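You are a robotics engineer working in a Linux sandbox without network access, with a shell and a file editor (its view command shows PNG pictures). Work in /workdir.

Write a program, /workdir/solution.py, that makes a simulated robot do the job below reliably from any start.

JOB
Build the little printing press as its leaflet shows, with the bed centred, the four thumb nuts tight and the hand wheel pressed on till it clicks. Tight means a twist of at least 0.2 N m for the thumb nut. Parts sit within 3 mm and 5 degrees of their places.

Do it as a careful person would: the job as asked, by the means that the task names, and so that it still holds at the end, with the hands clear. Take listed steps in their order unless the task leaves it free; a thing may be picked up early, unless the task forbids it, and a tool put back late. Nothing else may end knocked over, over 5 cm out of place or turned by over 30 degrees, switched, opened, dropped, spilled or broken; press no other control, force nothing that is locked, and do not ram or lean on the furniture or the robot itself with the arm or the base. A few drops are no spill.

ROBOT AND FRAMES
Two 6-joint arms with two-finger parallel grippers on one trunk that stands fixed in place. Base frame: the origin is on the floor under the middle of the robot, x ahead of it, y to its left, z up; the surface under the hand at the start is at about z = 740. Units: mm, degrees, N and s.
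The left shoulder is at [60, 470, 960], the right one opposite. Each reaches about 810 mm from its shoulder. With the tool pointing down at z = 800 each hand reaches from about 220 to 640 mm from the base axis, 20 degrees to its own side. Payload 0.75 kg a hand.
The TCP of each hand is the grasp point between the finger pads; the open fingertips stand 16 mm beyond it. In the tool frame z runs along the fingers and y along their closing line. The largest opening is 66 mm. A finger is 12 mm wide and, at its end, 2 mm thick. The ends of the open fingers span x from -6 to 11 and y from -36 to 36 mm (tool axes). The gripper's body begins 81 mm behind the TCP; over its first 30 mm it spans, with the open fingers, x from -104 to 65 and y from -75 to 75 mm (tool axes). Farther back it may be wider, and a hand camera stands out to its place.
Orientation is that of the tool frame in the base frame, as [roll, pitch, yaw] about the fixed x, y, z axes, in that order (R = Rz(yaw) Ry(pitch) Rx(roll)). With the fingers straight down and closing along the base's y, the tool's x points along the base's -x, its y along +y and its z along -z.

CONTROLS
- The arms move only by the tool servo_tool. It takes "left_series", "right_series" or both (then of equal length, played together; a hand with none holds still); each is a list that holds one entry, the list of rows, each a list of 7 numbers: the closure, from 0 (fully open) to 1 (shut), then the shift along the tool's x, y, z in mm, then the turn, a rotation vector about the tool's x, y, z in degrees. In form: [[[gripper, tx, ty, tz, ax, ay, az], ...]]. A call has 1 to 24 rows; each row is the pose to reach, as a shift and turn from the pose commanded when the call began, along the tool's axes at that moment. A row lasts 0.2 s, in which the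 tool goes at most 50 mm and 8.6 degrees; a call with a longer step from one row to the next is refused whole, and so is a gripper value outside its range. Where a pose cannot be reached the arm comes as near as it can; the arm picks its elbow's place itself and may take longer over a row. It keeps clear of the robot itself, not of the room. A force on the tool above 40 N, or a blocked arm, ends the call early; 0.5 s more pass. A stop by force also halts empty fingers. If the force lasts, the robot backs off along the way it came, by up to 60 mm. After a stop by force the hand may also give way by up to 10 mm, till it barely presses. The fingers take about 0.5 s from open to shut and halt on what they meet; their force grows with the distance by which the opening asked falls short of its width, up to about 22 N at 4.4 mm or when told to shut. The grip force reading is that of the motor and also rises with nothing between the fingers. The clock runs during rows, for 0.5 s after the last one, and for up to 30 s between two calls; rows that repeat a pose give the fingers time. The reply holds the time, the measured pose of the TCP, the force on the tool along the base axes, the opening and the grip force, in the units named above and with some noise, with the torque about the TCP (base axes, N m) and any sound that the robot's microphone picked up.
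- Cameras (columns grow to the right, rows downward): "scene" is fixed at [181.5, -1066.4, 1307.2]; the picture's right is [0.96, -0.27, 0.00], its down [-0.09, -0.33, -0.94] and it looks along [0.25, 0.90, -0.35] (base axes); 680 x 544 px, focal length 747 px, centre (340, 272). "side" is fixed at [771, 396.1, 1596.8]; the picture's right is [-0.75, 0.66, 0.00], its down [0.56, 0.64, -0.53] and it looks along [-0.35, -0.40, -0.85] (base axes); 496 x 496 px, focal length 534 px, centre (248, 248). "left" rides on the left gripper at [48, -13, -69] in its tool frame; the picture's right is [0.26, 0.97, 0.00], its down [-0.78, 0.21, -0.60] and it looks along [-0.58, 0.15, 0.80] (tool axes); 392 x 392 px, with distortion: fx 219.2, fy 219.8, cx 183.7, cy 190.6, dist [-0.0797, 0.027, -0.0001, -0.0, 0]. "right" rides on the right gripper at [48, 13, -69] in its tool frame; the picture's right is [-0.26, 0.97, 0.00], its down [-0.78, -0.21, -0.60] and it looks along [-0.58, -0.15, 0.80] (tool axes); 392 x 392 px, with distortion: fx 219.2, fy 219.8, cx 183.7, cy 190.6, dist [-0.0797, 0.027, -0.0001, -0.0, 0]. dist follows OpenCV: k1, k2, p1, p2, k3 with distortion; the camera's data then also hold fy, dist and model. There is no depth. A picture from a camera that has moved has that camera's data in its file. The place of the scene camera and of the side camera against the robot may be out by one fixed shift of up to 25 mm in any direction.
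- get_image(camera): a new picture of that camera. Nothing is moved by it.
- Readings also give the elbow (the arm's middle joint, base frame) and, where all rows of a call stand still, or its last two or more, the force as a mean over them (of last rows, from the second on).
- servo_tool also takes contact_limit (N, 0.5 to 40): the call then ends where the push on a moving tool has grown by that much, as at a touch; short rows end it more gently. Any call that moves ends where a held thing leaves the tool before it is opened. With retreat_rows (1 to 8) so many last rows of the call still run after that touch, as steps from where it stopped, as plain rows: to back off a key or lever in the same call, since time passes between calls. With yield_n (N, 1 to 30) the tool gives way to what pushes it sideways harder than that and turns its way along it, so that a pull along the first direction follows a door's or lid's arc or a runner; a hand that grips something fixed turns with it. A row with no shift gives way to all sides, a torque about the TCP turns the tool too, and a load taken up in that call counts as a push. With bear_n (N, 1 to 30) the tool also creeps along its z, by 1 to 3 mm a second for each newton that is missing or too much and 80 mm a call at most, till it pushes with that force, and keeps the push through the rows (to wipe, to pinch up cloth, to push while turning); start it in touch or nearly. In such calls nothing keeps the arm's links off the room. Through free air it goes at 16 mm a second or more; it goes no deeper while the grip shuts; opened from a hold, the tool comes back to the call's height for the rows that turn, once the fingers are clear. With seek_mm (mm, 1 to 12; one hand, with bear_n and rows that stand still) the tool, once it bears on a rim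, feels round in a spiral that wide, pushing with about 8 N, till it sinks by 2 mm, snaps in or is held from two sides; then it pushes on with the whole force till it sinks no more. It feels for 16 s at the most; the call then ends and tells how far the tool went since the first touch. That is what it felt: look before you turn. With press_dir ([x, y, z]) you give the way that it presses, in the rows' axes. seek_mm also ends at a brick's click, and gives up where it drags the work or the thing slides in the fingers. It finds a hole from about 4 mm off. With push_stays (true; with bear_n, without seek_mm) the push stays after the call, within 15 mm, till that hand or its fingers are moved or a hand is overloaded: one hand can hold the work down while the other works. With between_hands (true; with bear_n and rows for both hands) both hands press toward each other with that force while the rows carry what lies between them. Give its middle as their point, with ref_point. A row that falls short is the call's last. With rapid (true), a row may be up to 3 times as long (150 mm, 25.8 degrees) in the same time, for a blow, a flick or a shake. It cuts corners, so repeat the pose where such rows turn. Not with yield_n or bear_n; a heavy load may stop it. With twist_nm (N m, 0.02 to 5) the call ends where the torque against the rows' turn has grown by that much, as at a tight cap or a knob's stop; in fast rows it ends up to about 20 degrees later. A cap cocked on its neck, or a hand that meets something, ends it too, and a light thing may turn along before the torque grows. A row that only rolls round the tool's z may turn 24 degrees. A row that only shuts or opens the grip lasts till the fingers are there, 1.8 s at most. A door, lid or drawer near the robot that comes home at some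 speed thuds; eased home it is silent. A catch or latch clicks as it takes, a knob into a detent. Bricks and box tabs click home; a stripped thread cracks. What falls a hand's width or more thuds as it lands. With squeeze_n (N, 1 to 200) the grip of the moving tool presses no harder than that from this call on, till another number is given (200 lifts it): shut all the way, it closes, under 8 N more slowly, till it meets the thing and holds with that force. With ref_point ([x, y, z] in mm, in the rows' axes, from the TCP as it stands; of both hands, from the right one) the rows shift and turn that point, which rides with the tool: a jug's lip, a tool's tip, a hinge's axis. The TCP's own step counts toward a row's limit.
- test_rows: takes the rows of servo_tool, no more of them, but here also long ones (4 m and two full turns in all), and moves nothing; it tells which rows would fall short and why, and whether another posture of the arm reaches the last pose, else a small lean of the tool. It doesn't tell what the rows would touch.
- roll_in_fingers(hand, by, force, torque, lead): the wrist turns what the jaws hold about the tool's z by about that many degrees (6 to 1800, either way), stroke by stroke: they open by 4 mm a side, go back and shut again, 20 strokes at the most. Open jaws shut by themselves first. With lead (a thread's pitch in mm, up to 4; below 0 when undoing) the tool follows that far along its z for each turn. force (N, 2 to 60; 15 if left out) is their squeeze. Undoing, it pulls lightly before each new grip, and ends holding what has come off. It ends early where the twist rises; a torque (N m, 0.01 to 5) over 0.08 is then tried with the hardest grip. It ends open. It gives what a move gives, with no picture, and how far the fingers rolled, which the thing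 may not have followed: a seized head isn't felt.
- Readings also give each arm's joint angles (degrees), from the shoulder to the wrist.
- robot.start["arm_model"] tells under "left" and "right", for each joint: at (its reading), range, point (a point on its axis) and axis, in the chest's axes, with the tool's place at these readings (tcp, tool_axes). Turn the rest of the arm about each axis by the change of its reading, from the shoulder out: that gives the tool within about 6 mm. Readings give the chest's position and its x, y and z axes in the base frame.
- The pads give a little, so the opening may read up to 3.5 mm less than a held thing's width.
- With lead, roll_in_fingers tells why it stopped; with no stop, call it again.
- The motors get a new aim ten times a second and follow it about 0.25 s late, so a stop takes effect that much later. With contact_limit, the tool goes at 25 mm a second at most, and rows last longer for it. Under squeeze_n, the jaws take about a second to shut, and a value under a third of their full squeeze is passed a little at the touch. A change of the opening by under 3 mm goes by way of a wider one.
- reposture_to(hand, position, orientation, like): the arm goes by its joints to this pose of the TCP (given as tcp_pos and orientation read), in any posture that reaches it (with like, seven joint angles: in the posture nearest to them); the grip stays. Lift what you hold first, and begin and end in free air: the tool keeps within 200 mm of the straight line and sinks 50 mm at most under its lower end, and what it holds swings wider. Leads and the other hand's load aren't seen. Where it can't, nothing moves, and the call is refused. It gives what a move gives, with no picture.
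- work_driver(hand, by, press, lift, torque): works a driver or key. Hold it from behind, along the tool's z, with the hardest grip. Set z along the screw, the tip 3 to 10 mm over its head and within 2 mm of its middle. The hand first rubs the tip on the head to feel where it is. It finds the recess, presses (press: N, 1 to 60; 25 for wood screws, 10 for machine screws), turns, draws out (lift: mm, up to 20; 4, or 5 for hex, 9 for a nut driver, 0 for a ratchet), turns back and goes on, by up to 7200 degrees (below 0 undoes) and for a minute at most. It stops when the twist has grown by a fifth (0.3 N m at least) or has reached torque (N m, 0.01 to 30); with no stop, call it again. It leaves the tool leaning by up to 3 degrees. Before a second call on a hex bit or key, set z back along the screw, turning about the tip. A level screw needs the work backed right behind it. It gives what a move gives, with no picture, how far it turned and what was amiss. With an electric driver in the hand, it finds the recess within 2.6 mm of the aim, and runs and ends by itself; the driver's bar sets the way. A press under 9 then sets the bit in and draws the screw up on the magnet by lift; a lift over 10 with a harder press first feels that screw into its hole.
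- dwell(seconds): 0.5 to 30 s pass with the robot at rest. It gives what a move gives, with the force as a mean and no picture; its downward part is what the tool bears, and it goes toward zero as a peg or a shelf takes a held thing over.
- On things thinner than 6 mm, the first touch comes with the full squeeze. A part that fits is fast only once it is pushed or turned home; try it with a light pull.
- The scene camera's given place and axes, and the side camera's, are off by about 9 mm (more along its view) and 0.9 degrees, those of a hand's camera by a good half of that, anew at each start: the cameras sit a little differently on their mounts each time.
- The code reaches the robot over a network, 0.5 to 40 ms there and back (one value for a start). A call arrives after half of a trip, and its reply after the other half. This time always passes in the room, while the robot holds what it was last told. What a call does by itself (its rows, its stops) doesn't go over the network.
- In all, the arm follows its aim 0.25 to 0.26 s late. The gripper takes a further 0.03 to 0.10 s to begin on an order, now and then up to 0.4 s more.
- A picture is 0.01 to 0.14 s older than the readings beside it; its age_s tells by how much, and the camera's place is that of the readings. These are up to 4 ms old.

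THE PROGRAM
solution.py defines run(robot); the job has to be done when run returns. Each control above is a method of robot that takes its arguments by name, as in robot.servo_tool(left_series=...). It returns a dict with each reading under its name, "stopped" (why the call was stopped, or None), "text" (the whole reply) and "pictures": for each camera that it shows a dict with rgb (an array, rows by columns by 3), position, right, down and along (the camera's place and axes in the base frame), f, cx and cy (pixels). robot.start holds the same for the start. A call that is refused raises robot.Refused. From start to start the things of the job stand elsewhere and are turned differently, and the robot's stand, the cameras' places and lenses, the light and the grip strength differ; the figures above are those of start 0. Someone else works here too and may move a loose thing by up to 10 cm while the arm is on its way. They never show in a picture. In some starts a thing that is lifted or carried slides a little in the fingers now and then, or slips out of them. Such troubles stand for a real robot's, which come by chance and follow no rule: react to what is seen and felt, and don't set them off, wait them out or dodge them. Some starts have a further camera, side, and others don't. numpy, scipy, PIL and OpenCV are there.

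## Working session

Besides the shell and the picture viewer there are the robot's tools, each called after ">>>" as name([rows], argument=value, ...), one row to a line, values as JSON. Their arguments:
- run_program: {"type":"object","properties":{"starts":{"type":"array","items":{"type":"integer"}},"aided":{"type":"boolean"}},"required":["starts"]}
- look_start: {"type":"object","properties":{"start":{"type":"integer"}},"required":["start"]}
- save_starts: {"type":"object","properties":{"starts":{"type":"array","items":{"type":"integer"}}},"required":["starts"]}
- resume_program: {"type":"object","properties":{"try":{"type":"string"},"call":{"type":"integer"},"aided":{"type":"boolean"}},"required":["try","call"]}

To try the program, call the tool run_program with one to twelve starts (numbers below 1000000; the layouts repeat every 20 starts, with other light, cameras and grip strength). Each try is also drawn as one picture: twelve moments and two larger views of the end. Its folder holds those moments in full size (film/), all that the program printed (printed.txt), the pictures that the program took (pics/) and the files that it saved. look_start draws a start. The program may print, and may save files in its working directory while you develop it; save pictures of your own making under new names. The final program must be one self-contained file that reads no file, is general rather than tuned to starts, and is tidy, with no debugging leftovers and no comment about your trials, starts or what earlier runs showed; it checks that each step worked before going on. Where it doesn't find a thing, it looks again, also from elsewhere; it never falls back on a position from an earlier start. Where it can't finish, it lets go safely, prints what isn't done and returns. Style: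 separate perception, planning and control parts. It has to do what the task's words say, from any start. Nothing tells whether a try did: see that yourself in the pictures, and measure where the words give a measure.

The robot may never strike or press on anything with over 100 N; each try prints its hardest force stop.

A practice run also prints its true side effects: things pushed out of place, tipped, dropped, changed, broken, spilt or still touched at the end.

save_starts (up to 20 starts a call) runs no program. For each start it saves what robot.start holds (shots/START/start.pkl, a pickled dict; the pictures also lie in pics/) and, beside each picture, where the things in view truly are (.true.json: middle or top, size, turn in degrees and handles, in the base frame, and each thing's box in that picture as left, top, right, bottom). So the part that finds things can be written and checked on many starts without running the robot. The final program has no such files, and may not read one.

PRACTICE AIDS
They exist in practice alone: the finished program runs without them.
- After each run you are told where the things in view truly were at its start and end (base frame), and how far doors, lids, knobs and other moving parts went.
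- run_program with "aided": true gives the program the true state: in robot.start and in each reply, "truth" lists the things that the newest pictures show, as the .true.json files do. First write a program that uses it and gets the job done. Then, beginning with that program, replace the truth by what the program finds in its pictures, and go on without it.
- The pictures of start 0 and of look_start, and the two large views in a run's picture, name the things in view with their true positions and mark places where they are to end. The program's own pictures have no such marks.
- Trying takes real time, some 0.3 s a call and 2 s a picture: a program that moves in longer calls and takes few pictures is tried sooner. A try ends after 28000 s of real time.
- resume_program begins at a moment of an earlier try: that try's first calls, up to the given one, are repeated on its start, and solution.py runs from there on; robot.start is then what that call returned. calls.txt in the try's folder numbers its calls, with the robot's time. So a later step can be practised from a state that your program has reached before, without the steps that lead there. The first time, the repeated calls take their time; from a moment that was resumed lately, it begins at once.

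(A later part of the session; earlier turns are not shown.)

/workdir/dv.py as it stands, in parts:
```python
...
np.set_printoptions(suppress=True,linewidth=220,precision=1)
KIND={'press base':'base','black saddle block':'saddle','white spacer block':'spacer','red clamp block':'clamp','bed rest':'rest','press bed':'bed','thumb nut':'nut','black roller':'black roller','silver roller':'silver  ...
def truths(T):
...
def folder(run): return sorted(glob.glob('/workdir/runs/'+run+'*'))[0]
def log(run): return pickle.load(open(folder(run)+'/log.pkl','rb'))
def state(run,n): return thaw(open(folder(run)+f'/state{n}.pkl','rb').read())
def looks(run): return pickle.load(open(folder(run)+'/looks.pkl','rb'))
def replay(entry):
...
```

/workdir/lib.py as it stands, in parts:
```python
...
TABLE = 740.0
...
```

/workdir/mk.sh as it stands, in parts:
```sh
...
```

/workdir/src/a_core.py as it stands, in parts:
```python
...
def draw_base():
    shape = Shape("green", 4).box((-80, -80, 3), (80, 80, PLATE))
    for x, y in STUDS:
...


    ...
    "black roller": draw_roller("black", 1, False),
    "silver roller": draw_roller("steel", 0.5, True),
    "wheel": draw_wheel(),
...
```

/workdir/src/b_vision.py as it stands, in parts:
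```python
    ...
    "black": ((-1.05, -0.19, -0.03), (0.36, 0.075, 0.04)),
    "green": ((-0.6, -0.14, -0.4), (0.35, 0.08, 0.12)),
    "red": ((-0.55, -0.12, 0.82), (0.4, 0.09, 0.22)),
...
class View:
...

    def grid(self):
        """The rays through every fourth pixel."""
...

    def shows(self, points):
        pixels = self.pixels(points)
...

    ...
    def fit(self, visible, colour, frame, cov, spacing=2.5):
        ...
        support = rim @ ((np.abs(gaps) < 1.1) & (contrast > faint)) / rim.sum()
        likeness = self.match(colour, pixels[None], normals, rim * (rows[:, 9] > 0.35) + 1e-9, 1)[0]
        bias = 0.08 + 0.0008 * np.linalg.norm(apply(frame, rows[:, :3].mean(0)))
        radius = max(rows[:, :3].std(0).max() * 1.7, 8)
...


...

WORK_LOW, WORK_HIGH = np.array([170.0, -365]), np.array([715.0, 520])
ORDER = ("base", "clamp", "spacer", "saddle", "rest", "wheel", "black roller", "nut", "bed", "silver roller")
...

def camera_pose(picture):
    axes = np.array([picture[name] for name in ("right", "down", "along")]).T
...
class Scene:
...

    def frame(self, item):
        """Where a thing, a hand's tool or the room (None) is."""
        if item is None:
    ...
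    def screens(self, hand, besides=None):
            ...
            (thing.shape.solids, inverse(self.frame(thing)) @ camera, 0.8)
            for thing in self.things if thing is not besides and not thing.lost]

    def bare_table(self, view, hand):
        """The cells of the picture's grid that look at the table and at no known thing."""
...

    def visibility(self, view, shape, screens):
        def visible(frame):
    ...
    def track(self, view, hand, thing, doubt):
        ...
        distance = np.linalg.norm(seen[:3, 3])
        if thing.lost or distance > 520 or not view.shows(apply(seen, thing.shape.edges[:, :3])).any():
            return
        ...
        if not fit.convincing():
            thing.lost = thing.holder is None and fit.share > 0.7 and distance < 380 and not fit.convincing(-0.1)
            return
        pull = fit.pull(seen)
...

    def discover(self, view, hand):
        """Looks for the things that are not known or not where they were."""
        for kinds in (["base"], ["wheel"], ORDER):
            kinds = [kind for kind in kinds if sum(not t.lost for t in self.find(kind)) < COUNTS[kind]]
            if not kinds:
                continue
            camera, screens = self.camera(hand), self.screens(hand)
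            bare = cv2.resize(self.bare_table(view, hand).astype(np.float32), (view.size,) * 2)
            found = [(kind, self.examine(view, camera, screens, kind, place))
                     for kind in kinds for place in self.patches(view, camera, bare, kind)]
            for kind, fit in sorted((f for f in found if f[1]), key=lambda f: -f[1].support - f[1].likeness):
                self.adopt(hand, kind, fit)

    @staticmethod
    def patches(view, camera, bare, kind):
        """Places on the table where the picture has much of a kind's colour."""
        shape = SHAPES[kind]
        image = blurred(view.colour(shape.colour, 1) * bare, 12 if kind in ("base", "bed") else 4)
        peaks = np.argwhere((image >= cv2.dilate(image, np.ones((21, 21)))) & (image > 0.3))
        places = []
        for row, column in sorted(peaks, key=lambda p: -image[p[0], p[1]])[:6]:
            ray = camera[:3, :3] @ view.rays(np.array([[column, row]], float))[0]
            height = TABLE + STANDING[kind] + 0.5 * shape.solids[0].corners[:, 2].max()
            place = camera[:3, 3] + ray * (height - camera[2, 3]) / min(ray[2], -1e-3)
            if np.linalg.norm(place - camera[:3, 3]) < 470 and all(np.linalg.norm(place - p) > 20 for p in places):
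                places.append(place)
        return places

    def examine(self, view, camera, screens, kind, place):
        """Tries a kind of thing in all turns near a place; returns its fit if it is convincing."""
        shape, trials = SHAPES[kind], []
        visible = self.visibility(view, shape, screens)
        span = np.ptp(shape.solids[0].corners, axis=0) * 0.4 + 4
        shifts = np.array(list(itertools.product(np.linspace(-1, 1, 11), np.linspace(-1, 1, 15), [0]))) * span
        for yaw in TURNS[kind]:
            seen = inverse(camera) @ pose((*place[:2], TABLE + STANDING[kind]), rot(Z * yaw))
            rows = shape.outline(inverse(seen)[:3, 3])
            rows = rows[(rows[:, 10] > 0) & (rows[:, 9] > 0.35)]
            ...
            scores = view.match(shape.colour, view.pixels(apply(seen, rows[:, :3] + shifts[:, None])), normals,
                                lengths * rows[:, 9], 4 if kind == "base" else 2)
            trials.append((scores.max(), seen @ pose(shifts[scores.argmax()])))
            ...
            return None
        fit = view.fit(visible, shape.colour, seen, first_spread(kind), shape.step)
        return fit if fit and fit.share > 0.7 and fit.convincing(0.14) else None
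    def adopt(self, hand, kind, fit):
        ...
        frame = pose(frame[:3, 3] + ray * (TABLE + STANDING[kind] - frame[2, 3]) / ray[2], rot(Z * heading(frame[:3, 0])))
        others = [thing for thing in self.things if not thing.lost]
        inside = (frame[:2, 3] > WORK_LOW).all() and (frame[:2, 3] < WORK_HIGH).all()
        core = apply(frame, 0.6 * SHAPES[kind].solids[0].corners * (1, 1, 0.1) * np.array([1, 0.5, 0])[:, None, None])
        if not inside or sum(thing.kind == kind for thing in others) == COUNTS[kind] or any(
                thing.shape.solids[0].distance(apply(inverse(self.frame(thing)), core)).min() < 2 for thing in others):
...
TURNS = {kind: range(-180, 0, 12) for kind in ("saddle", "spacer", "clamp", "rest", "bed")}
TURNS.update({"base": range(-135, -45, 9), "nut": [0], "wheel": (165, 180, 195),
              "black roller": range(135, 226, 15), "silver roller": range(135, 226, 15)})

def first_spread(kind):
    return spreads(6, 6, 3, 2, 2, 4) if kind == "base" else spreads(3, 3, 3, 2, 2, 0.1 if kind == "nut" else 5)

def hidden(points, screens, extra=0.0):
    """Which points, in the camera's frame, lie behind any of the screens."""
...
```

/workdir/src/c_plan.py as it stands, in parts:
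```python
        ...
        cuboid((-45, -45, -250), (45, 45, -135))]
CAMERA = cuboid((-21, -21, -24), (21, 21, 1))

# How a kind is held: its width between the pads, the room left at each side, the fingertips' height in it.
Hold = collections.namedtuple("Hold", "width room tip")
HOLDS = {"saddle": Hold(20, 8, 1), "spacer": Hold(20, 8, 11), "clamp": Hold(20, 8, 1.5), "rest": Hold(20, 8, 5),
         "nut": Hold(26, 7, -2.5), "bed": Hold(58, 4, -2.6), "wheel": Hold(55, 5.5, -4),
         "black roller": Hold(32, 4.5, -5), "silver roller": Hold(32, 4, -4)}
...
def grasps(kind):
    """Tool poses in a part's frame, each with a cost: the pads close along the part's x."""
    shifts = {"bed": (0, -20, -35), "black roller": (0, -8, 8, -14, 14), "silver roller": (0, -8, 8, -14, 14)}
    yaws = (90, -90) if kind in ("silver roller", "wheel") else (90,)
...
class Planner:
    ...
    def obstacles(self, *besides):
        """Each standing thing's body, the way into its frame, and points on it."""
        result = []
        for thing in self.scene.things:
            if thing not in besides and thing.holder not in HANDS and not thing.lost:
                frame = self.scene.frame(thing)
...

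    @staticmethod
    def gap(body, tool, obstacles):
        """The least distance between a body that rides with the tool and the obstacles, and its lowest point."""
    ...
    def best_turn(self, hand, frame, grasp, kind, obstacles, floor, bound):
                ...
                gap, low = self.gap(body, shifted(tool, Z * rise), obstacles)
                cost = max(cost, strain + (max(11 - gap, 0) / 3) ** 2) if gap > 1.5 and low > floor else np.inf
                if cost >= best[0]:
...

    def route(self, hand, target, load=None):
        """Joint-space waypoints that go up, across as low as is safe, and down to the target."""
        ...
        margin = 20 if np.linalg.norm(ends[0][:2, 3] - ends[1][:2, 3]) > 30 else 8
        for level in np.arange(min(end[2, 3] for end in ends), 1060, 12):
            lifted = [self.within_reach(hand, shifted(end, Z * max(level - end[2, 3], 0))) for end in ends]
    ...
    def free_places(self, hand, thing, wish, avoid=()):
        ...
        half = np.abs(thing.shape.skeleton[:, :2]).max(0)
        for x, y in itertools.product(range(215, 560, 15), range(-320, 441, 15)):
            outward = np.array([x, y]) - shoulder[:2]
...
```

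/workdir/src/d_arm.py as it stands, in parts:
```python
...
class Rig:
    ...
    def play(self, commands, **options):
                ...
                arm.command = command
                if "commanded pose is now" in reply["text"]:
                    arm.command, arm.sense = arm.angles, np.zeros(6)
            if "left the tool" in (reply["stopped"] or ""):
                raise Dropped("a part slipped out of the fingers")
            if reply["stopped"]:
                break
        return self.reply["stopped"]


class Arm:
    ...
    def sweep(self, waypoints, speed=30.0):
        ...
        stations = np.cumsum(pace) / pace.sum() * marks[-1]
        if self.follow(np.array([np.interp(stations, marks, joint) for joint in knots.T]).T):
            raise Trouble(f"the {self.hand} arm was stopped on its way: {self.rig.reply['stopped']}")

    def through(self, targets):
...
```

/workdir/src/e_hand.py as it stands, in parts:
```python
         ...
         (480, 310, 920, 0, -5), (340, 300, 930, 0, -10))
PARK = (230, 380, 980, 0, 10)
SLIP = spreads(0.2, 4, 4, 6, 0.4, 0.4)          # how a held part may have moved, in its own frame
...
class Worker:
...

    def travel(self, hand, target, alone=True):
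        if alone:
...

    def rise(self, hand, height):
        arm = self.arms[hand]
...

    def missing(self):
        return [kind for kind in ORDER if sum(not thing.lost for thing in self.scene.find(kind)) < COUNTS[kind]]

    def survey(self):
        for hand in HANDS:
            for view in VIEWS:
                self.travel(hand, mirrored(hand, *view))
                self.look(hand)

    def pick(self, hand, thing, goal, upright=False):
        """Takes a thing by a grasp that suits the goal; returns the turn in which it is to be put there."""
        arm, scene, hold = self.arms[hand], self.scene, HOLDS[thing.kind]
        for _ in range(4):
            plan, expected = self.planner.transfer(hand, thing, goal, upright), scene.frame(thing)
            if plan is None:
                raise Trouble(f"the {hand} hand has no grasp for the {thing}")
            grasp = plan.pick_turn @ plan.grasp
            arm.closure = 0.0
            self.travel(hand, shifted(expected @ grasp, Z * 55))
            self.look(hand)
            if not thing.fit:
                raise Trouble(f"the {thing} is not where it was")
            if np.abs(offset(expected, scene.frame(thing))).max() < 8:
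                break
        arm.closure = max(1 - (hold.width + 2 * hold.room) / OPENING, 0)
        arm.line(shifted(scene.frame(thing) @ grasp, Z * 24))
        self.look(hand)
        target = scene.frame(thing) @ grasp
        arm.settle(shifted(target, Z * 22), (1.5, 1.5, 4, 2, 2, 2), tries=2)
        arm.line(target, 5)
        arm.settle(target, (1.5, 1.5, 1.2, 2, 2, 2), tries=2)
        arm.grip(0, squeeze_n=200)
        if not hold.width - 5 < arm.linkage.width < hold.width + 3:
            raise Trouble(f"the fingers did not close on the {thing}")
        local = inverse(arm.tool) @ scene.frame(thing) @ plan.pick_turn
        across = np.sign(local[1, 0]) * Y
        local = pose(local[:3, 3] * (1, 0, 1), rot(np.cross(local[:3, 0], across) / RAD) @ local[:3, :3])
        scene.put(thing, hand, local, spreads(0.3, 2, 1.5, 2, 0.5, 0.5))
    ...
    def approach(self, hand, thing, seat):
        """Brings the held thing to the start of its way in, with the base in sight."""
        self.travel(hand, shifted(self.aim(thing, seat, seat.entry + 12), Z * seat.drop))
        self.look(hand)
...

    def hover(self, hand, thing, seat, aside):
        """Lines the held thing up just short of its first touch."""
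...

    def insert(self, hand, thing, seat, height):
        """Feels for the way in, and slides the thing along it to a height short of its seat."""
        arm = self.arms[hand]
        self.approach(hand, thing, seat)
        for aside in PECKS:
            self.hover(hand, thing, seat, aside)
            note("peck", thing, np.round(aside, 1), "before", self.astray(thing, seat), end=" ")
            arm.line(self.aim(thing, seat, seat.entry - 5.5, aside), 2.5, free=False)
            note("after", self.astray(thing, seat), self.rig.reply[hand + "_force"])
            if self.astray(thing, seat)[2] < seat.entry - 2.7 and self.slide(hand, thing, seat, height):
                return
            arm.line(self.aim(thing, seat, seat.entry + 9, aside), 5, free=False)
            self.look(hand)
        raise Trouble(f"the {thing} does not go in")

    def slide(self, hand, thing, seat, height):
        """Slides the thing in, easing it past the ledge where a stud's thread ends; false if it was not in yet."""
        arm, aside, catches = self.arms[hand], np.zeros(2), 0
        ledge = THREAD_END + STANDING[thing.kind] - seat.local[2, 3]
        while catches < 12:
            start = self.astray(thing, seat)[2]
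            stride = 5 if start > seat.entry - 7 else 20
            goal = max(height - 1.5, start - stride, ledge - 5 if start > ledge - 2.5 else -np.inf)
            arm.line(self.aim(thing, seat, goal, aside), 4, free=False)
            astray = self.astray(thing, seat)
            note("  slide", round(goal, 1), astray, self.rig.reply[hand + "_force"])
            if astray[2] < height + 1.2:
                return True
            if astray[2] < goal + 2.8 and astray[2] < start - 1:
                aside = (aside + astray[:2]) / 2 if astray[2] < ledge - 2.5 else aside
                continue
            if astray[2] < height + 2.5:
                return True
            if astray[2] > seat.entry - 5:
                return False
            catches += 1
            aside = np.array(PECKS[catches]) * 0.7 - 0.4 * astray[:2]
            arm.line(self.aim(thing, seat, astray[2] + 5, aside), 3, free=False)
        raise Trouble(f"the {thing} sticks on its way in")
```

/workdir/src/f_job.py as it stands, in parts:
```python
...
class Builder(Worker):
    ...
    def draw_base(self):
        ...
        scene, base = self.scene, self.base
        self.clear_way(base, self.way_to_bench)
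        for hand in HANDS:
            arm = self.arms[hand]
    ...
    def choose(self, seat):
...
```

```bash
cd /workdir && cat > z2.py <<'E'
from dv import *
D=[]
for run in ('018_start42','018_start54'):
    for e in looks(run):
        S,d=thaw(e[3])
        if not S.find('base') or not any(t.holder is S.find('base')[0] for t in S.things) or e[0]>351: continue
        S,v,h=replay(e);B=S.find('base')[0]
        on=[t for t in S.things if t.holder is B and t.fit and t.kind in('saddle','black roller','spacer')]
        if B.fit and on: D.append((S,v,h,B,on))
def base(half,top,bot,r=3.95):
    shape = Shape("green", 4).box((-half, -half, bot), (half, half, top))
    for x, y in STUDS: shape.cylinder((x, y, 0), 2, r, PLATE, STUD_TOP - 1, 0.3, (0, 0))
    return shape
for par in ((80,15,3),(79.5,15,3),(80,14,3),(80,13,3),(80,14,0),(79.7,14.5,1),(80.5,14,1)):
    sh=base(*par);out=[];sup=[]
    for S,v,h,B,on in D:
        f=v.fit(S.visibility(v,sh,S.screens(h,B)),'green',B.fit.frame,spreads(2,2,3,.05,.05,.5),4)
        if not f: continue
        sup.append(f.support)
        for t in on:
            g=v.fit(S.visibility(v,t.shape,S.screens(h,t)),t.shape.colour,t.fit.frame,spreads(2,2,3,.05,.05,.5),2.5)
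            if g and np.sqrt(np.linalg.inv(g.info+np.diag([1e-3]*3+[400,400,4]))[2,2])<0.8:
                out.append(((inverse(f.frame)@g.frame)[2,3]-{'saddle':27,'black roller':39,'spacer':61.5}[t.kind],t.kind))
    print(par,'support %.3f'%np.mean(sup),[(k,round(np.mean([a for a,b in out if b==k]),2),round(np.std([a for a,b in out if b==k]),2),len([a for a,b in out if b==k])) for k in ('saddle','black roller','spacer')])
E
python3 z2.py | sed 's/np.float64//g'
```

```text
(80, 15, 3) support 0.959 [('saddle', (1.76), (0.87), 14), ('black roller', (1.62), (1.27), 13), ('spacer', (2.32), (0.34), 4)]
(79.5, 15, 3) support 0.958 [('saddle', (0.68), (0.82), 15), ('black roller', (0.72), (1.07), 13), ('spacer', (1.16), (0.33), 4)]
(80, 14, 3) support 0.965 [('saddle', (0.66), (0.92), 15), ('black roller', (0.56), (1.22), 13), ('spacer', (1.08), (0.3), 4)]
(80, 13, 3) support 0.965 [('saddle', (-0.3), (0.9), 15), ('black roller', (-0.42), (1.22), 13), ('spacer', (0.19), (0.27), 4)]
(80, 14, 0) support 0.958 [('saddle', (0.65), (0.9), 15), ('black roller', (0.56), (1.18), 13), ('spacer', (1.12), (0.31), 4)]
(79.7, 14.5, 1) support 0.959 [('saddle', (0.69), (0.82), 14), ('black roller', (0.55), (1.08), 13), ('spacer', (0.98), (0.29), 4)]
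(80.5, 14, 1) support 0.958 [('saddle', (1.69), (1.03), 15), ('black roller', (1.55), (1.45), 13), ('spacer', (2.25), (0.57), 4)]
```

```bash
cd /workdir && python3 - <<'E'
s=open('src/a_core.py').read()
s=s.replace('box((-80, -80, 3), (80, 80, PLATE))','box((-80, -80, 3), (80, 80, PLATE - 1.6))')
open('src/a_core.py','w').write(s)
E
./mk.sh && cat > z2.py <<'E'
from dv import *
ims=[]
COL={'table':(150,190,220),'shade':(90,120,140),'cream':(180,255,255),'white':(255,255,255),'grey':(200,150,130),'black':(0,0,0),'green':(0,160,0),'red':(0,0,255),'yellow':(0,200,255),'brown':(20,50,110)}
for run in ('018_start41','018_start54','018_start40','018_start42'):
    S,v,h=replay(looks(run)[8]);im=draw(S,v,h,1,True)
    c=sum(v.colours[k,0][...,None]*np.float32(COL[k]) for k in PALETTE)[::-1,::-1].astype(np.uint8)
    ims+= [im[130:330,100:330],c[130:330,100:330]]
    cam=S.camera(h);sh=S.frame(S.find('wheel')[0])[:3,3]-(552,-230,773)
    for nm,P in (('stand',[(646,-150,745),(646,-165,745),(585,-150,745),(585,-170,745)]),('black',[(610,-150,777),(602,-160,770)]),('silver',[(675,-150,777),(666,-160,770)])):
        px=v.pixels(apply(inverse(cam),np.array(P)+sh));print(run[-2:],nm,(sample(blurred(v.tones,1),px[None])[0]*100).round().astype(int).tolist(),end=' ')
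    print()
    bare=cv2.resize(S.bare_table(v,h).astype(np.float32),(392,392))
    for kind in ('black roller','silver roller'):
        if S.find(kind): continue
        for p in S.patches(v,cam,bare,kind):
            Fit.convincing0=Fit.convincing;Fit.convincing=lambda s,m=0:True
            f=S.examine(v,cam,S.screens(h),kind,p);Fit.convincing=Fit.convincing0
            print('   ',kind,p,f and ((cam@f.frame)[:3,3],np.array(f[3:6])*100))
mont.mont(ims,4,fx=2)
E
python3 z2.py
```

```text
41 stand [[-58, -22, 6], [-57, -20, 5], [-31, -1, 2], [-27, -1, 1]] 41 black [[-68, -20, 0], [-83, -18, 0]] 41 silver [[44, -18, -2], [62, -17, -2]] 
    black roller [ 601.8 -136.2  769.2] (array([ 615.2, -152.9,  762.7]), array([ 93.1,  25.4, 100. ]))
    black roller [ 635.  -165.9  769.2] (array([ 650.7, -160.2,  767.3]), array([68.4, 12.5, 99.7]))
    black roller [ 632.9 -130.3  769.2] (array([ 615.3, -152.9,  762.5]), array([ 93.5,  25.3, 100. ]))
    black roller [ 565.3 -211.7  769.2] None
54 stand [[-90, -16, 4], [-85, -16, 3], [-37, 0, 2], [-22, -1, 0]] 54 black [[-77, -19, -2], [-78, -19, -1]] 54 silver [[38, -16, -2], [36, -16, 0]] 
    silver roller [ 538.3 -201.6  769.2] None
40 stand [[-77, -10, 10], [-73, -10, 12], [-37, 0, 1], [-29, -1, 2]] 40 black [[-65, -21, -3], [-77, -22, 1]] 40 silver [[53, -19, -2], [75, -20, -2]] 
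    silver roller [ 672.1 -165.6  769.2] (array([ 675.6, -155.4,  759.8]), array([80.7, 21.3, 92. ]))
    silver roller [ 671.5 -136.4  769.2] (array([ 675.6, -155.4,  759.8]), array([80.7, 21.3, 92. ]))
    silver roller [ 515.  -241.4  769.2] None
42 stand [[-65, -15, 6], [-67, -12, 6], [-29, 0, 1], [-32, 0, 2]] 42 black [[-76, -20, -2], [-95, -21, 3]] 42 silver [[45, -15, -3], [55, -16, -1]] 
    silver roller [ 672.7 -138.1  769.2] (array([ 687.3, -115.1,  761.7]), array([45.2, 37.5, 98. ]))
    silver roller [ 673.8 -178.   769.2] (array([ 678.7, -155.4,  760. ]), array([81.3, 17.3, 94.2]))
```

View /workdir/v/a.png

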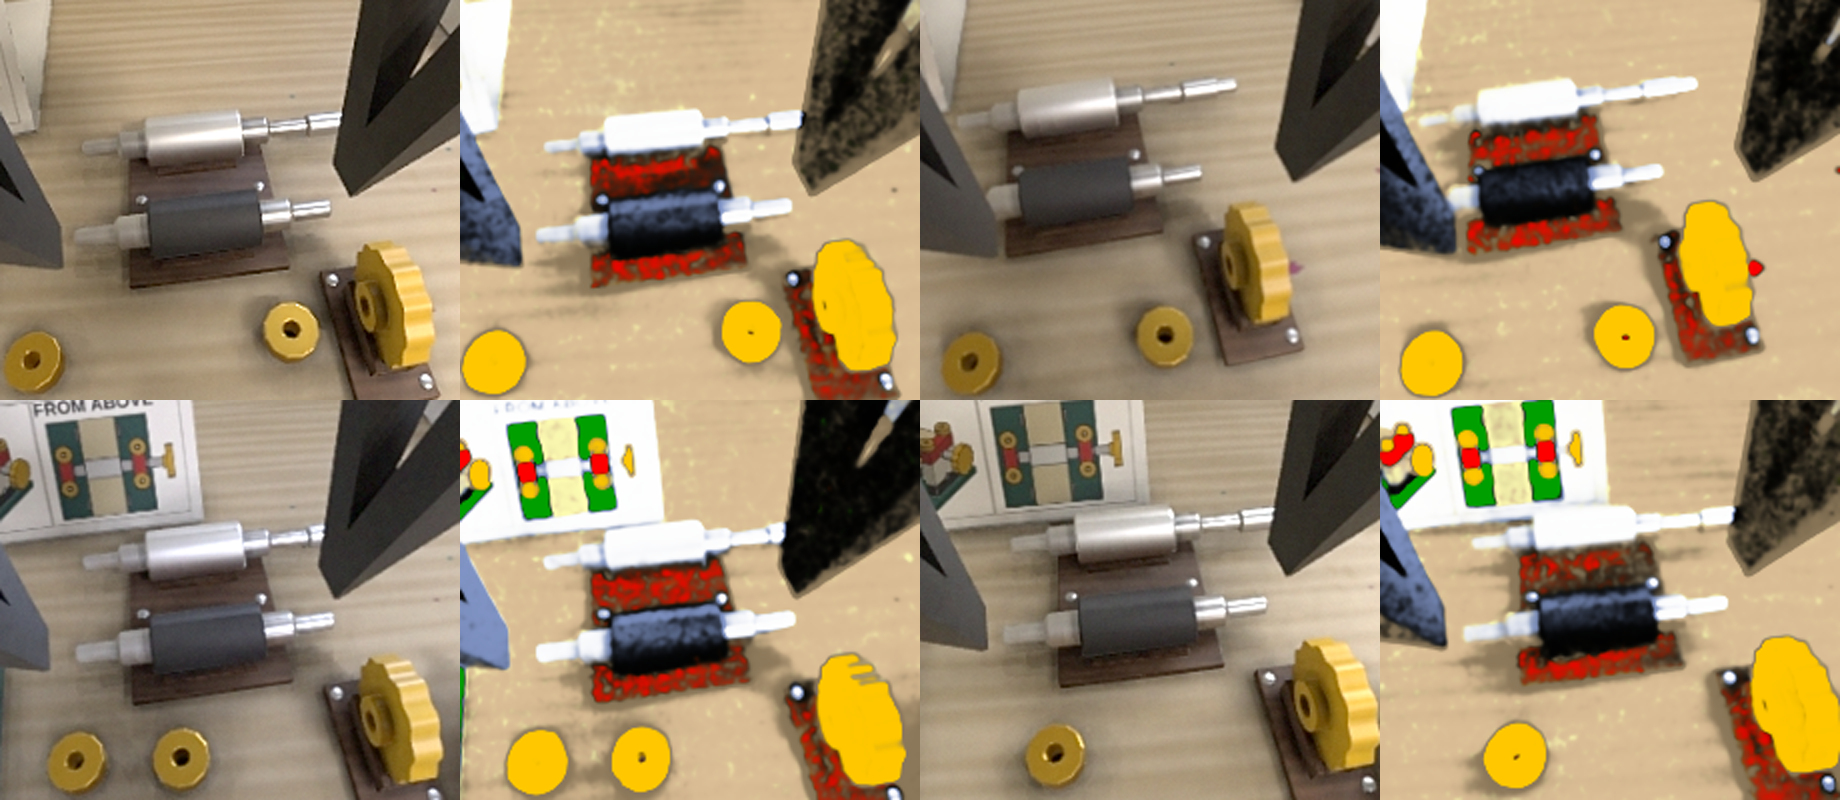

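```bash
cd /workdir && python3 - <<'E'
def edit(path,*pairs):
    s=open(path).read()
    for a,b in pairs:
        assert a in s,(path,a)
        s=s.replace(a,b,1)
    open(path,'w').write(s)
open('ed.py','w').write('''def edit(path,*pairs):
    s=open(path).read()
    for a,b in pairs:
        if isinstance(a,tuple):
            i=s.index(a[0]);j=s.index(a[1],i) if a[1] else len(s);s=s[:i]+b+s[j:]
        else:
            assert a in s,(path,a)
            s=s.replace(a,b,1)
    open(path,'w').write(s)
''')
from ed import edit
edit('src/b_vision.py',
('''    "green": ((''','''    "brown": ((-0.72, -0.13, 0.075), (0.22, 0.055, 0.035)),
    "green": (('''),
('''        likeness = self.match(colour, pixels[None], normals, rim * (rows[:, 9] > 0.35) + 1e-9, 1)[0]
''','''        likeness = max(self.match(colour, pixels[None], normals, rim * (rows[:, 9] > 0.35) + 1e-9, blur)[0] for blur in (1, 2))
'''),
('''    def frame(self, item):
''','''    def present(self):
        """The things whose place is known."""
        return [thing for thing in self.things if not thing.lost and not getattr(thing.holder, "lost", False)]

    def frame(self, item):
'''),
("for thing in self.things if thing is not besides and not thing.lost]","for thing in self.present() if thing is not besides]"),
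(("    def bare_table","    def visibility"),'''    def bare_table(self, view, hand, beyond=0):
        """The cells of the picture's grid that look at the table and at no known thing."""
        camera = self.camera(hand)
        places = view.ground(camera, TABLE)
        points = apply(inverse(camera), places.reshape(-1, 3))
        bare = on_table(places, beyond).ravel() & view.shows(points)
        bare[bare] = ~hidden(points[bare], self.screens(hand), 2)
        return bare.reshape(places.shape[:2])

'''),
(("    def grid(self)","    def shows"),'''    def ground(self, camera, level):
        """Where the rays through every fourth pixel meet a level plane."""
        rays = self.rays(np.stack(np.meshgrid(*[np.arange(1.5, self.size, 4)] * 2), -1)) @ camera[:3, :3].T
        return camera[:3, 3] + rays * (camera[2, 3] - level) / np.maximum(-rays[..., 2:], 1e-3)

'''),
('''def camera_pose(picture):''','''def on_table(places, beyond=0):
    return (places[..., :2] > WORK_LOW - beyond).all(-1) & (places[..., :2] < WORK_HIGH + beyond).all(-1)


def camera_pose(picture):'''),
("np.array([170.0, -365])","np.array([150.0, -370])"),
("        if thing.lost or distance > 520","        if thing not in self.present() or distance > 520"),
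("            thing.lost = thing.holder is None and fit.share > 0.7 and distance < 380 and not fit.convincing(-0.1)\n",
"""            plain = fit.share > 0.7 or thing.kind == "base" and fit.length > 200
            thing.lost = thing.holder is None and plain and distance < 380 and not fit.convincing(-0.1)
"""),
(("    def discover","    @staticmethod\n    def patches"),'''    def discover(self, view, hand):
        """Looks for the things that are not known or not where they were."""
        if "base" in self.missing():
            self.seek_base(view, hand)
        for kinds in (["wheel"], ORDER[1:]):
            kinds = [kind for kind in kinds if kind in self.missing()]
            if not kinds:
                continue
            camera, screens = self.camera(hand), self.screens(hand)
            bare = cv2.resize(self.bare_table(view, hand, 30).astype(np.float32), (view.size,) * 2)
            found = [(kind, self.examine(view, camera, screens, kind, place))
                     for kind in kinds for place in self.patches(view, camera, bare, kind)]
            for kind, fit in sorted((f for f in found if f[1]), key=lambda f: -f[1].support - f[1].likeness):
                self.adopt(hand, kind, fit)

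    def missing(self):
        return [kind for kind in ORDER if sum(not thing.lost for thing in self.find(kind)) < COUNTS[kind]]

    def seek_base(self, view, hand):
        """Lays the base's square over the picture's green, as seen from above, and fits it from there."""
        camera, shape, trials = self.camera(hand), SHAPES["base"], []
        places = view.ground(camera, TABLE + PLATE)
        votes = 2 * view.colour("green", 1) - view.colour("table", 1) - view.colour("shade", 1)
        votes = cv2.resize(votes, places.shape[:2], interpolation=cv2.INTER_AREA)[on_table(places)]
        before = next((heading(base.local[:3, 0]) for base in self.find("base")), -90)
        for axes in (rot(Z * (before + turn)) for turn in range(-44, 45, 4)):
            sums = np.histogram2d(*(places[on_table(places)] @ axes)[:, :2].T, np.arange(-902, 902, 4), weights=votes)[0]
            sums = cv2.boxFilter(sums, -1, (41, 41), normalize=False)
            cell = np.argwhere(sums > sums.max() - 0.5).mean(0)
            trials.append((sums.max(), pose(axes @ (*(4 * cell - 900), TABLE), axes)))
        score, frame = max(trials, key=lambda trial: trial[0])
        fit = score > 150 and view.fit(self.visibility(view, shape, self.screens(hand)), shape.colour,
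                                       inverse(camera) @ frame, spreads(6, 6, 3, 2, 2, 4), shape.step)
        if fit and fit.convincing(0.14) and np.linalg.eigvalsh(fit.info[np.ix_((0, 1, 5), (0, 1, 5))])[0] > 1:
            self.adopt(hand, "base", fit)

'''),
('12 if kind in ("base", "bed") else 4','12 if kind == "bed" else 4'),
('''                                lengths * rows[:, 9], 4 if kind == "base" else 2)''','''                                lengths * rows[:, 9], 2)'''),
("seen, first_spread(kind), shape.step)",'seen, spreads(3, 3, 3, 2, 2, 0.1 if kind == "nut" else 5), shape.step)'),
('''        others = [thing for thing in self.things if not thing.lost]
        inside = (frame[:2, 3] > WORK_LOW).all() and (frame[:2, 3] < WORK_HIGH).all()
''','''        others = self.present()
'''),
("        if not inside or sum(thing.kind == kind for thing in others) == COUNTS[kind] or any(","        if not on_table(frame[:3, 3]) or kind not in self.missing() or any("),
('TURNS.update({"base": range(-135, -45, 9), "nut"','TURNS.update({"nut"'),
(("def first_spread","def hidden"),""),
)
edit('src/c_plan.py',
('CAMERA = cuboid((-21, -21, -24), (21, 21, 1))\n','''CAMERA = cuboid((-21, -21, -24), (21, 21, 1))
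PLATFORM = Shape("black", 10).box((-100, -600, TABLE), (148, 600, 868))       # the robot's own stand
'''),
('shifts = {"bed": (0, -20, -35),','shifts = {"bed": (-5,),'),
('        result = []\n','        result = [(PLATFORM.body, np.eye(4), PLATFORM.skeleton)]\n'),
("thing.holder not in HANDS and not thing.lost:","thing.holder not in HANDS:"),
("if gap > 1.5 and low > floor","if gap > 0 and low > floor"),
('"bed": Hold(58, 4, -2.6)','"bed": Hold(58, 4, -2.6)'),
("range(215, 560, 15)","range(245, 560, 15)"),
("    def route(self, hand, target, load=None):","    def route(self, hand, target, load=None, lowest=TABLE):"),
("np.arange(min(end[2, 3] for end in ends), 1060, 12)","np.arange(max(lowest, min(end[2, 3] for end in ends)), 1060, 12)"),
)
edit('src/d_arm.py',
('''                if "commanded pose is now" in reply["text"]:
''','''                if "commanded pose is now" in reply["text"] or arm.hand + " hand out of reach" in reply["text"]:
'''),
('''            if reply["stopped"]:
                break
        return self.reply["stopped"]
''','''            if reply["stopped"] or "hand out of reach" in reply["text"]:
                return reply["stopped"] or "out of reach"
        return None
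'''),
('''        if self.follow(np.array([np.interp(stations, marks, joint) for joint in knots.T]).T):
            raise Trouble(f"the {self.hand} arm was stopped on its way: {self.rig.reply['stopped']}")
''','''        stopped = self.follow(np.array([np.interp(stations, marks, joint) for joint in knots.T]).T)
        if stopped:
            raise Trouble(f"the {self.hand} arm was stopped on its way: {stopped}")
'''))
edit('src/e_hand.py',
(("    def travel(self","    def rise"),'''    def travel(self, hand, target, alone=True, lowest=TABLE):
        if alone:
            self.park(other(hand))
        self.parked[hand] = False
        self.arms[hand].sweep(self.planner.route(hand, target, self.load(hand), lowest))

'''),
(("    def missing(self)","    def pick("),'''    def survey(self):
        for hand in HANDS:
            for view in VIEWS:
                self.travel(hand, mirrored(hand, *view))
                self.look(hand)

    def search(self, kind):
        """Looks over the table, first around the place where one was last seen, till all of a kind are known."""
        last = next((thing.local[:2, 3] for thing in self.scene.find(kind) if thing.lost), np.array([600, 0]))
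        views = [(hand, mirrored(hand, *view)) for hand in HANDS for view in VIEWS + MORE_VIEWS if not self.load(hand)]
        sights = [apply(tool, (-25, 0, 150))[:2] for _, tool in views]
        for i in np.argsort(np.linalg.norm(sights - last, axis=1)):
            if kind not in self.scene.missing():
                return
            hand, tool = views[i]
            self.arms[hand].closure = 0.0
            self.travel(hand, tool, lowest=900)
            self.look(hand)
        if kind in self.scene.missing():
            raise Trouble(f"a {kind} is not to be found")

    def sight_base(self, hand):
        """Looks at the base, from other places too if it is not where it was; tells whether it has stayed."""
        start, before = self.arms[hand].tool, self.scene.frame(self.base)
        for shift in ((0, 0, 0), (0, 0, 0), (-40, 50, 30), (-40, -50, 30), (40, 50, 30), (40, -50, 30)):
            if any(shift):
                self.travel(hand, shifted(start, shift), lowest=900)
            self.look(hand)
            if self.base.fit:
                return not any(shift) and np.abs(offset(before, self.scene.frame(self.base))).max() < 6
            self.base.lost = True
        raise Trouble("the base is not where it was")

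'''),
("PARK = (","MORE_VIEWS = ((260, 40, 950, -20, -10), (400, 20, 930, -50, 5), (250, 200, 930, 0, -15), (520, 420, 920, 10, 0),\n              (380, 430, 930, 10, -5), (230, 360, 930, 0, -15), (600, 200, 880, -15, 18))\nPARK = ("),
('''            if not thing.fit:
                raise Trouble(f"the {thing} is not where it was")
''','''            if not thing.fit:
                thing.lost = True
                raise Trouble(f"the {thing} is not where it was")
'''),
(("        self.travel(hand, shifted(self.aim(thing, seat, seat.entry + 12), Z * seat.drop))","    def hover"),'''        for _ in range(3):
            self.travel(hand, shifted(self.aim(thing, seat, seat.entry + 12), Z * seat.drop))
            if self.sight_base(hand):
                break
        self.arms[hand].line(self.aim(thing, seat, seat.entry + 12))
        self.look(hand)

'''),
(("    def insert(self",None),'''    def insert(self, hand, thing, seat, height):
        """Feels for the way in, and slides the thing along it to a height short of its seat."""
        self.approach(hand, thing, seat)
        for aside in PECKS:
            self.hover(hand, thing, seat, aside)
            note("peck", thing, np.round(aside, 1), self.astray(thing, seat))
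            if self.slide(hand, thing, seat, height, np.array(aside, float)):
                return
            self.arms[hand].line(self.aim(thing, seat, seat.entry + 14, aside), 5, free=False)
            self.look(hand)
        raise Trouble(f"the {thing} does not go in")

    def slide(self, hand, thing, seat, height, aside):
        """Slides the thing in, easing it past the ledge where a stud's thread ends; false if it does not enter."""
        arm, lag, catches = self.arms[hand], None, 0
        ledge = THREAD_END + STANDING[thing.kind] - seat.local[2, 3]
        goal = seat.entry - 1.5
        while catches < 12:
            arm.line(self.aim(thing, seat, goal - (lag or 0), aside), 4, free=False)
            *astray, level = self.astray(thing, seat)[:3]
            note("   slide", round(goal, 1), lag and round(lag, 1), self.astray(thing, seat), self.rig.reply[hand + "_force"])
            caught = lag is not None and level > goal + 2.2
            if level < height + (3.5 if caught else 0.3):
                return True
            if caught and level > seat.entry - 4.5:
                return False
            if caught:
                catches += 1
                aside = np.array(PECKS[catches]) * 0.7 - 0.4 * np.array(astray)
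                arm.line(self.aim(thing, seat, level + 7, aside), 3, free=False)
                goal = level - 4.5
                continue
            lag = np.clip((lag or 0) + level - goal, -1, 3.5)
            aside = (aside + astray) / 2 if level < ledge - 2.5 else aside
            stride = 4.5 if level > seat.entry - 4.5 else 20
            goal = max(min(height - 1, level - 4), level - stride, min(ledge, level) - 4.5 if level > ledge - 2 else -np.inf)
        raise Trouble(f"the {thing} sticks on its way in")
'''))
edit('src/f_job.py',
('''        for _ in range(3):
            loose =''','''        for _ in range(3):
            self.search(seat.kind)
            loose ='''),
('''        self.look(hand, {thing: spreads(1, 2, 2, 1, 1, 1)})
''','''        self.look(hand)
'''),
('''        self.clear_way(base, self.way_to_bench)
''','''        self.search("base")
        self.clear_way(base, self.way_to_bench)
'''))
open('src/f_job.py','a').write('''
    def recover(self):
        """Empties the hands after a step has failed."""
        for hand, arm in self.arms.items():
            thing = self.load(hand)
            if thing and arm.linkage.width < HOLDS[thing.kind].width - 6:
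                frame = self.scene.frame(thing)
                note("DROPPED", thing, frame[:3, 3])
                self.scene.put(thing, None, pose((*frame[:2, 3], TABLE + STANDING[thing.kind]), frame[:3, :3]), np.eye(6))
                thing.lost = True
                arm.grip(OPENING)
            elif thing:
                self.rise(hand, max(905 - arm.tool[2, 3], 10))
                for frame in self.planner.free_places(hand, thing, (330, SIDE[hand] * 230))[:1]:
                    turn = min(symmetries(thing.kind), key=lambda t: self.planner.strain(hand, frame @ t @ inverse(thing.local)))
                    self.set_down(hand, thing, frame @ turn)
            elif not self.parked[hand]:
                arm.grip(max(arm.linkage.width, 30))
                self.rise(hand, 50)
        for thing in self.scene.things:
            if thing.lost:
                self.search(thing.kind)

    def persist(self, step, *arguments):
        for attempt in range(4):
            try:
                if attempt:
                    self.recover()
                return step(*arguments)
            except Trouble as trouble:
                note("TROUBLE", trouble, self.rig.reply["clock"])
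                if attempt == 3 or "not to be found" in str(trouble):
                    raise
''')
E
cat > t1.py <<'E'
def work(b):
    b.survey(); note(b.scene.missing()); mark(b, "survey")
    for k in b.scene.missing(): b.search(k)
    b.persist(b.draw_base); mark(b, "base")
    for s in LEAFLET[:11]:
        b.persist(b.mount, s); mark(b, s.kind)
def run(robot):
    session(robot, work)
E
./mk.sh t1.py && cat > tv.py <<'E'
from dv import *
for run in sorted(glob.glob('runs/'+sys.argv[1]+'*')):
    K=pickle.load(open(run+'/looks.pkl','rb'))[:12];S,_=thaw(K[0][3]);t0=time.time();L=pickle.load(open(run+'/log.pkl','rb'))
    for n,h,p,d in K:
        for k in S.linkages.values(): k.read(L[n-1][2])
        S.observe(h,p)
    print(run[-7:],'%.0fs'%(time.time()-t0),'missing',S.missing(),[t for t in S.things if t.lost],[(k,S.frame(t)[:3,3]) for k in('base','bed','black roller','silver roller') for t in S.find(k)])
E
python3 tv.py 018 | sed 's/array//g'; python3 lk.py 018_start54 "[40,41]" 2 1 >/dev/null; python3 - <<'E'
from dv import *
S,v,h=replay(looks('018_start54')[40]);B=S.find('base')[0];print(fits(S),B.local[:3,3],heading(B.local[:3,0]))
E
```

```text
start40 11s missing ['silver roller'] [] [('base', ([560.6,  35.9, 739.9])), ('bed', ([619.7, 244.4, 745.5])), ('black roller', ([ 605.5, -157.1,  761.9]))]
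start41 12s missing ['clamp'] [] [('base', ([564.8,  57.8, 739.9])), ('bed', ([630.5, 261. , 745.6])), ('black roller', ([ 614. , -155.7,  761.4])), ('silver roller', ([ 679.6, -156. ,  760.6]))]
start42 12s missing ['silver roller'] [] [('base', ([556.9,  52.7, 740. ])), ('bed', ([652.9, 258.4, 745.6])), ('black roller', ([ 609.9, -154.1,  762.1]))]
start54 17s missing [] [] [('base', ([555. ,  74.3, 739.9])), ('bed', ([657.4, 274.9, 745.5])), ('black roller', ([ 620.6, -139.3,  762.1])), ('silver roller', ([ 686.1, -138.6,  761.8]))]
black :0.90/0.37 nut:0.81/0.82 spacer:0.85/0.56 saddle*:0.98/0.54 silver:0.82/0.46 [322.5  12.6 739.7] -92.87358294961504
```

```bash
cd /workdir && wc -l src/*.py && cat mk.sh && cat t1.py
```

```text
  391 src/a_core.py
  516 src/b_vision.py
  185 src/c_plan.py
  153 src/d_arm.py
  220 src/e_hand.py
  193 src/f_job.py
   57 src/y_rec.py
 1715 total
#!/bin/sh
# usage: mk.sh [dev tail]; without one, builds the final program (note(...) lines are dropped)
cd /workdir
cat src/[a-x]_*.py > lib.py
if [ -n "$1" ]; then cat lib.py src/y_rec.py "$@" > solution.py; else grep -v '^ *note(' lib.py > solution.py; fi
python3 -m py_compile solution.py
def work(b):
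    b.survey(); note(b.scene.missing()); mark(b, "survey")
    for k in b.scene.missing(): b.search(k)
    b.persist(b.draw_base); mark(b, "base")
    for s in LEAFLET[:11]:
        b.persist(b.mount, s); mark(b, s.kind)
def run(robot):
    session(robot, work)
```

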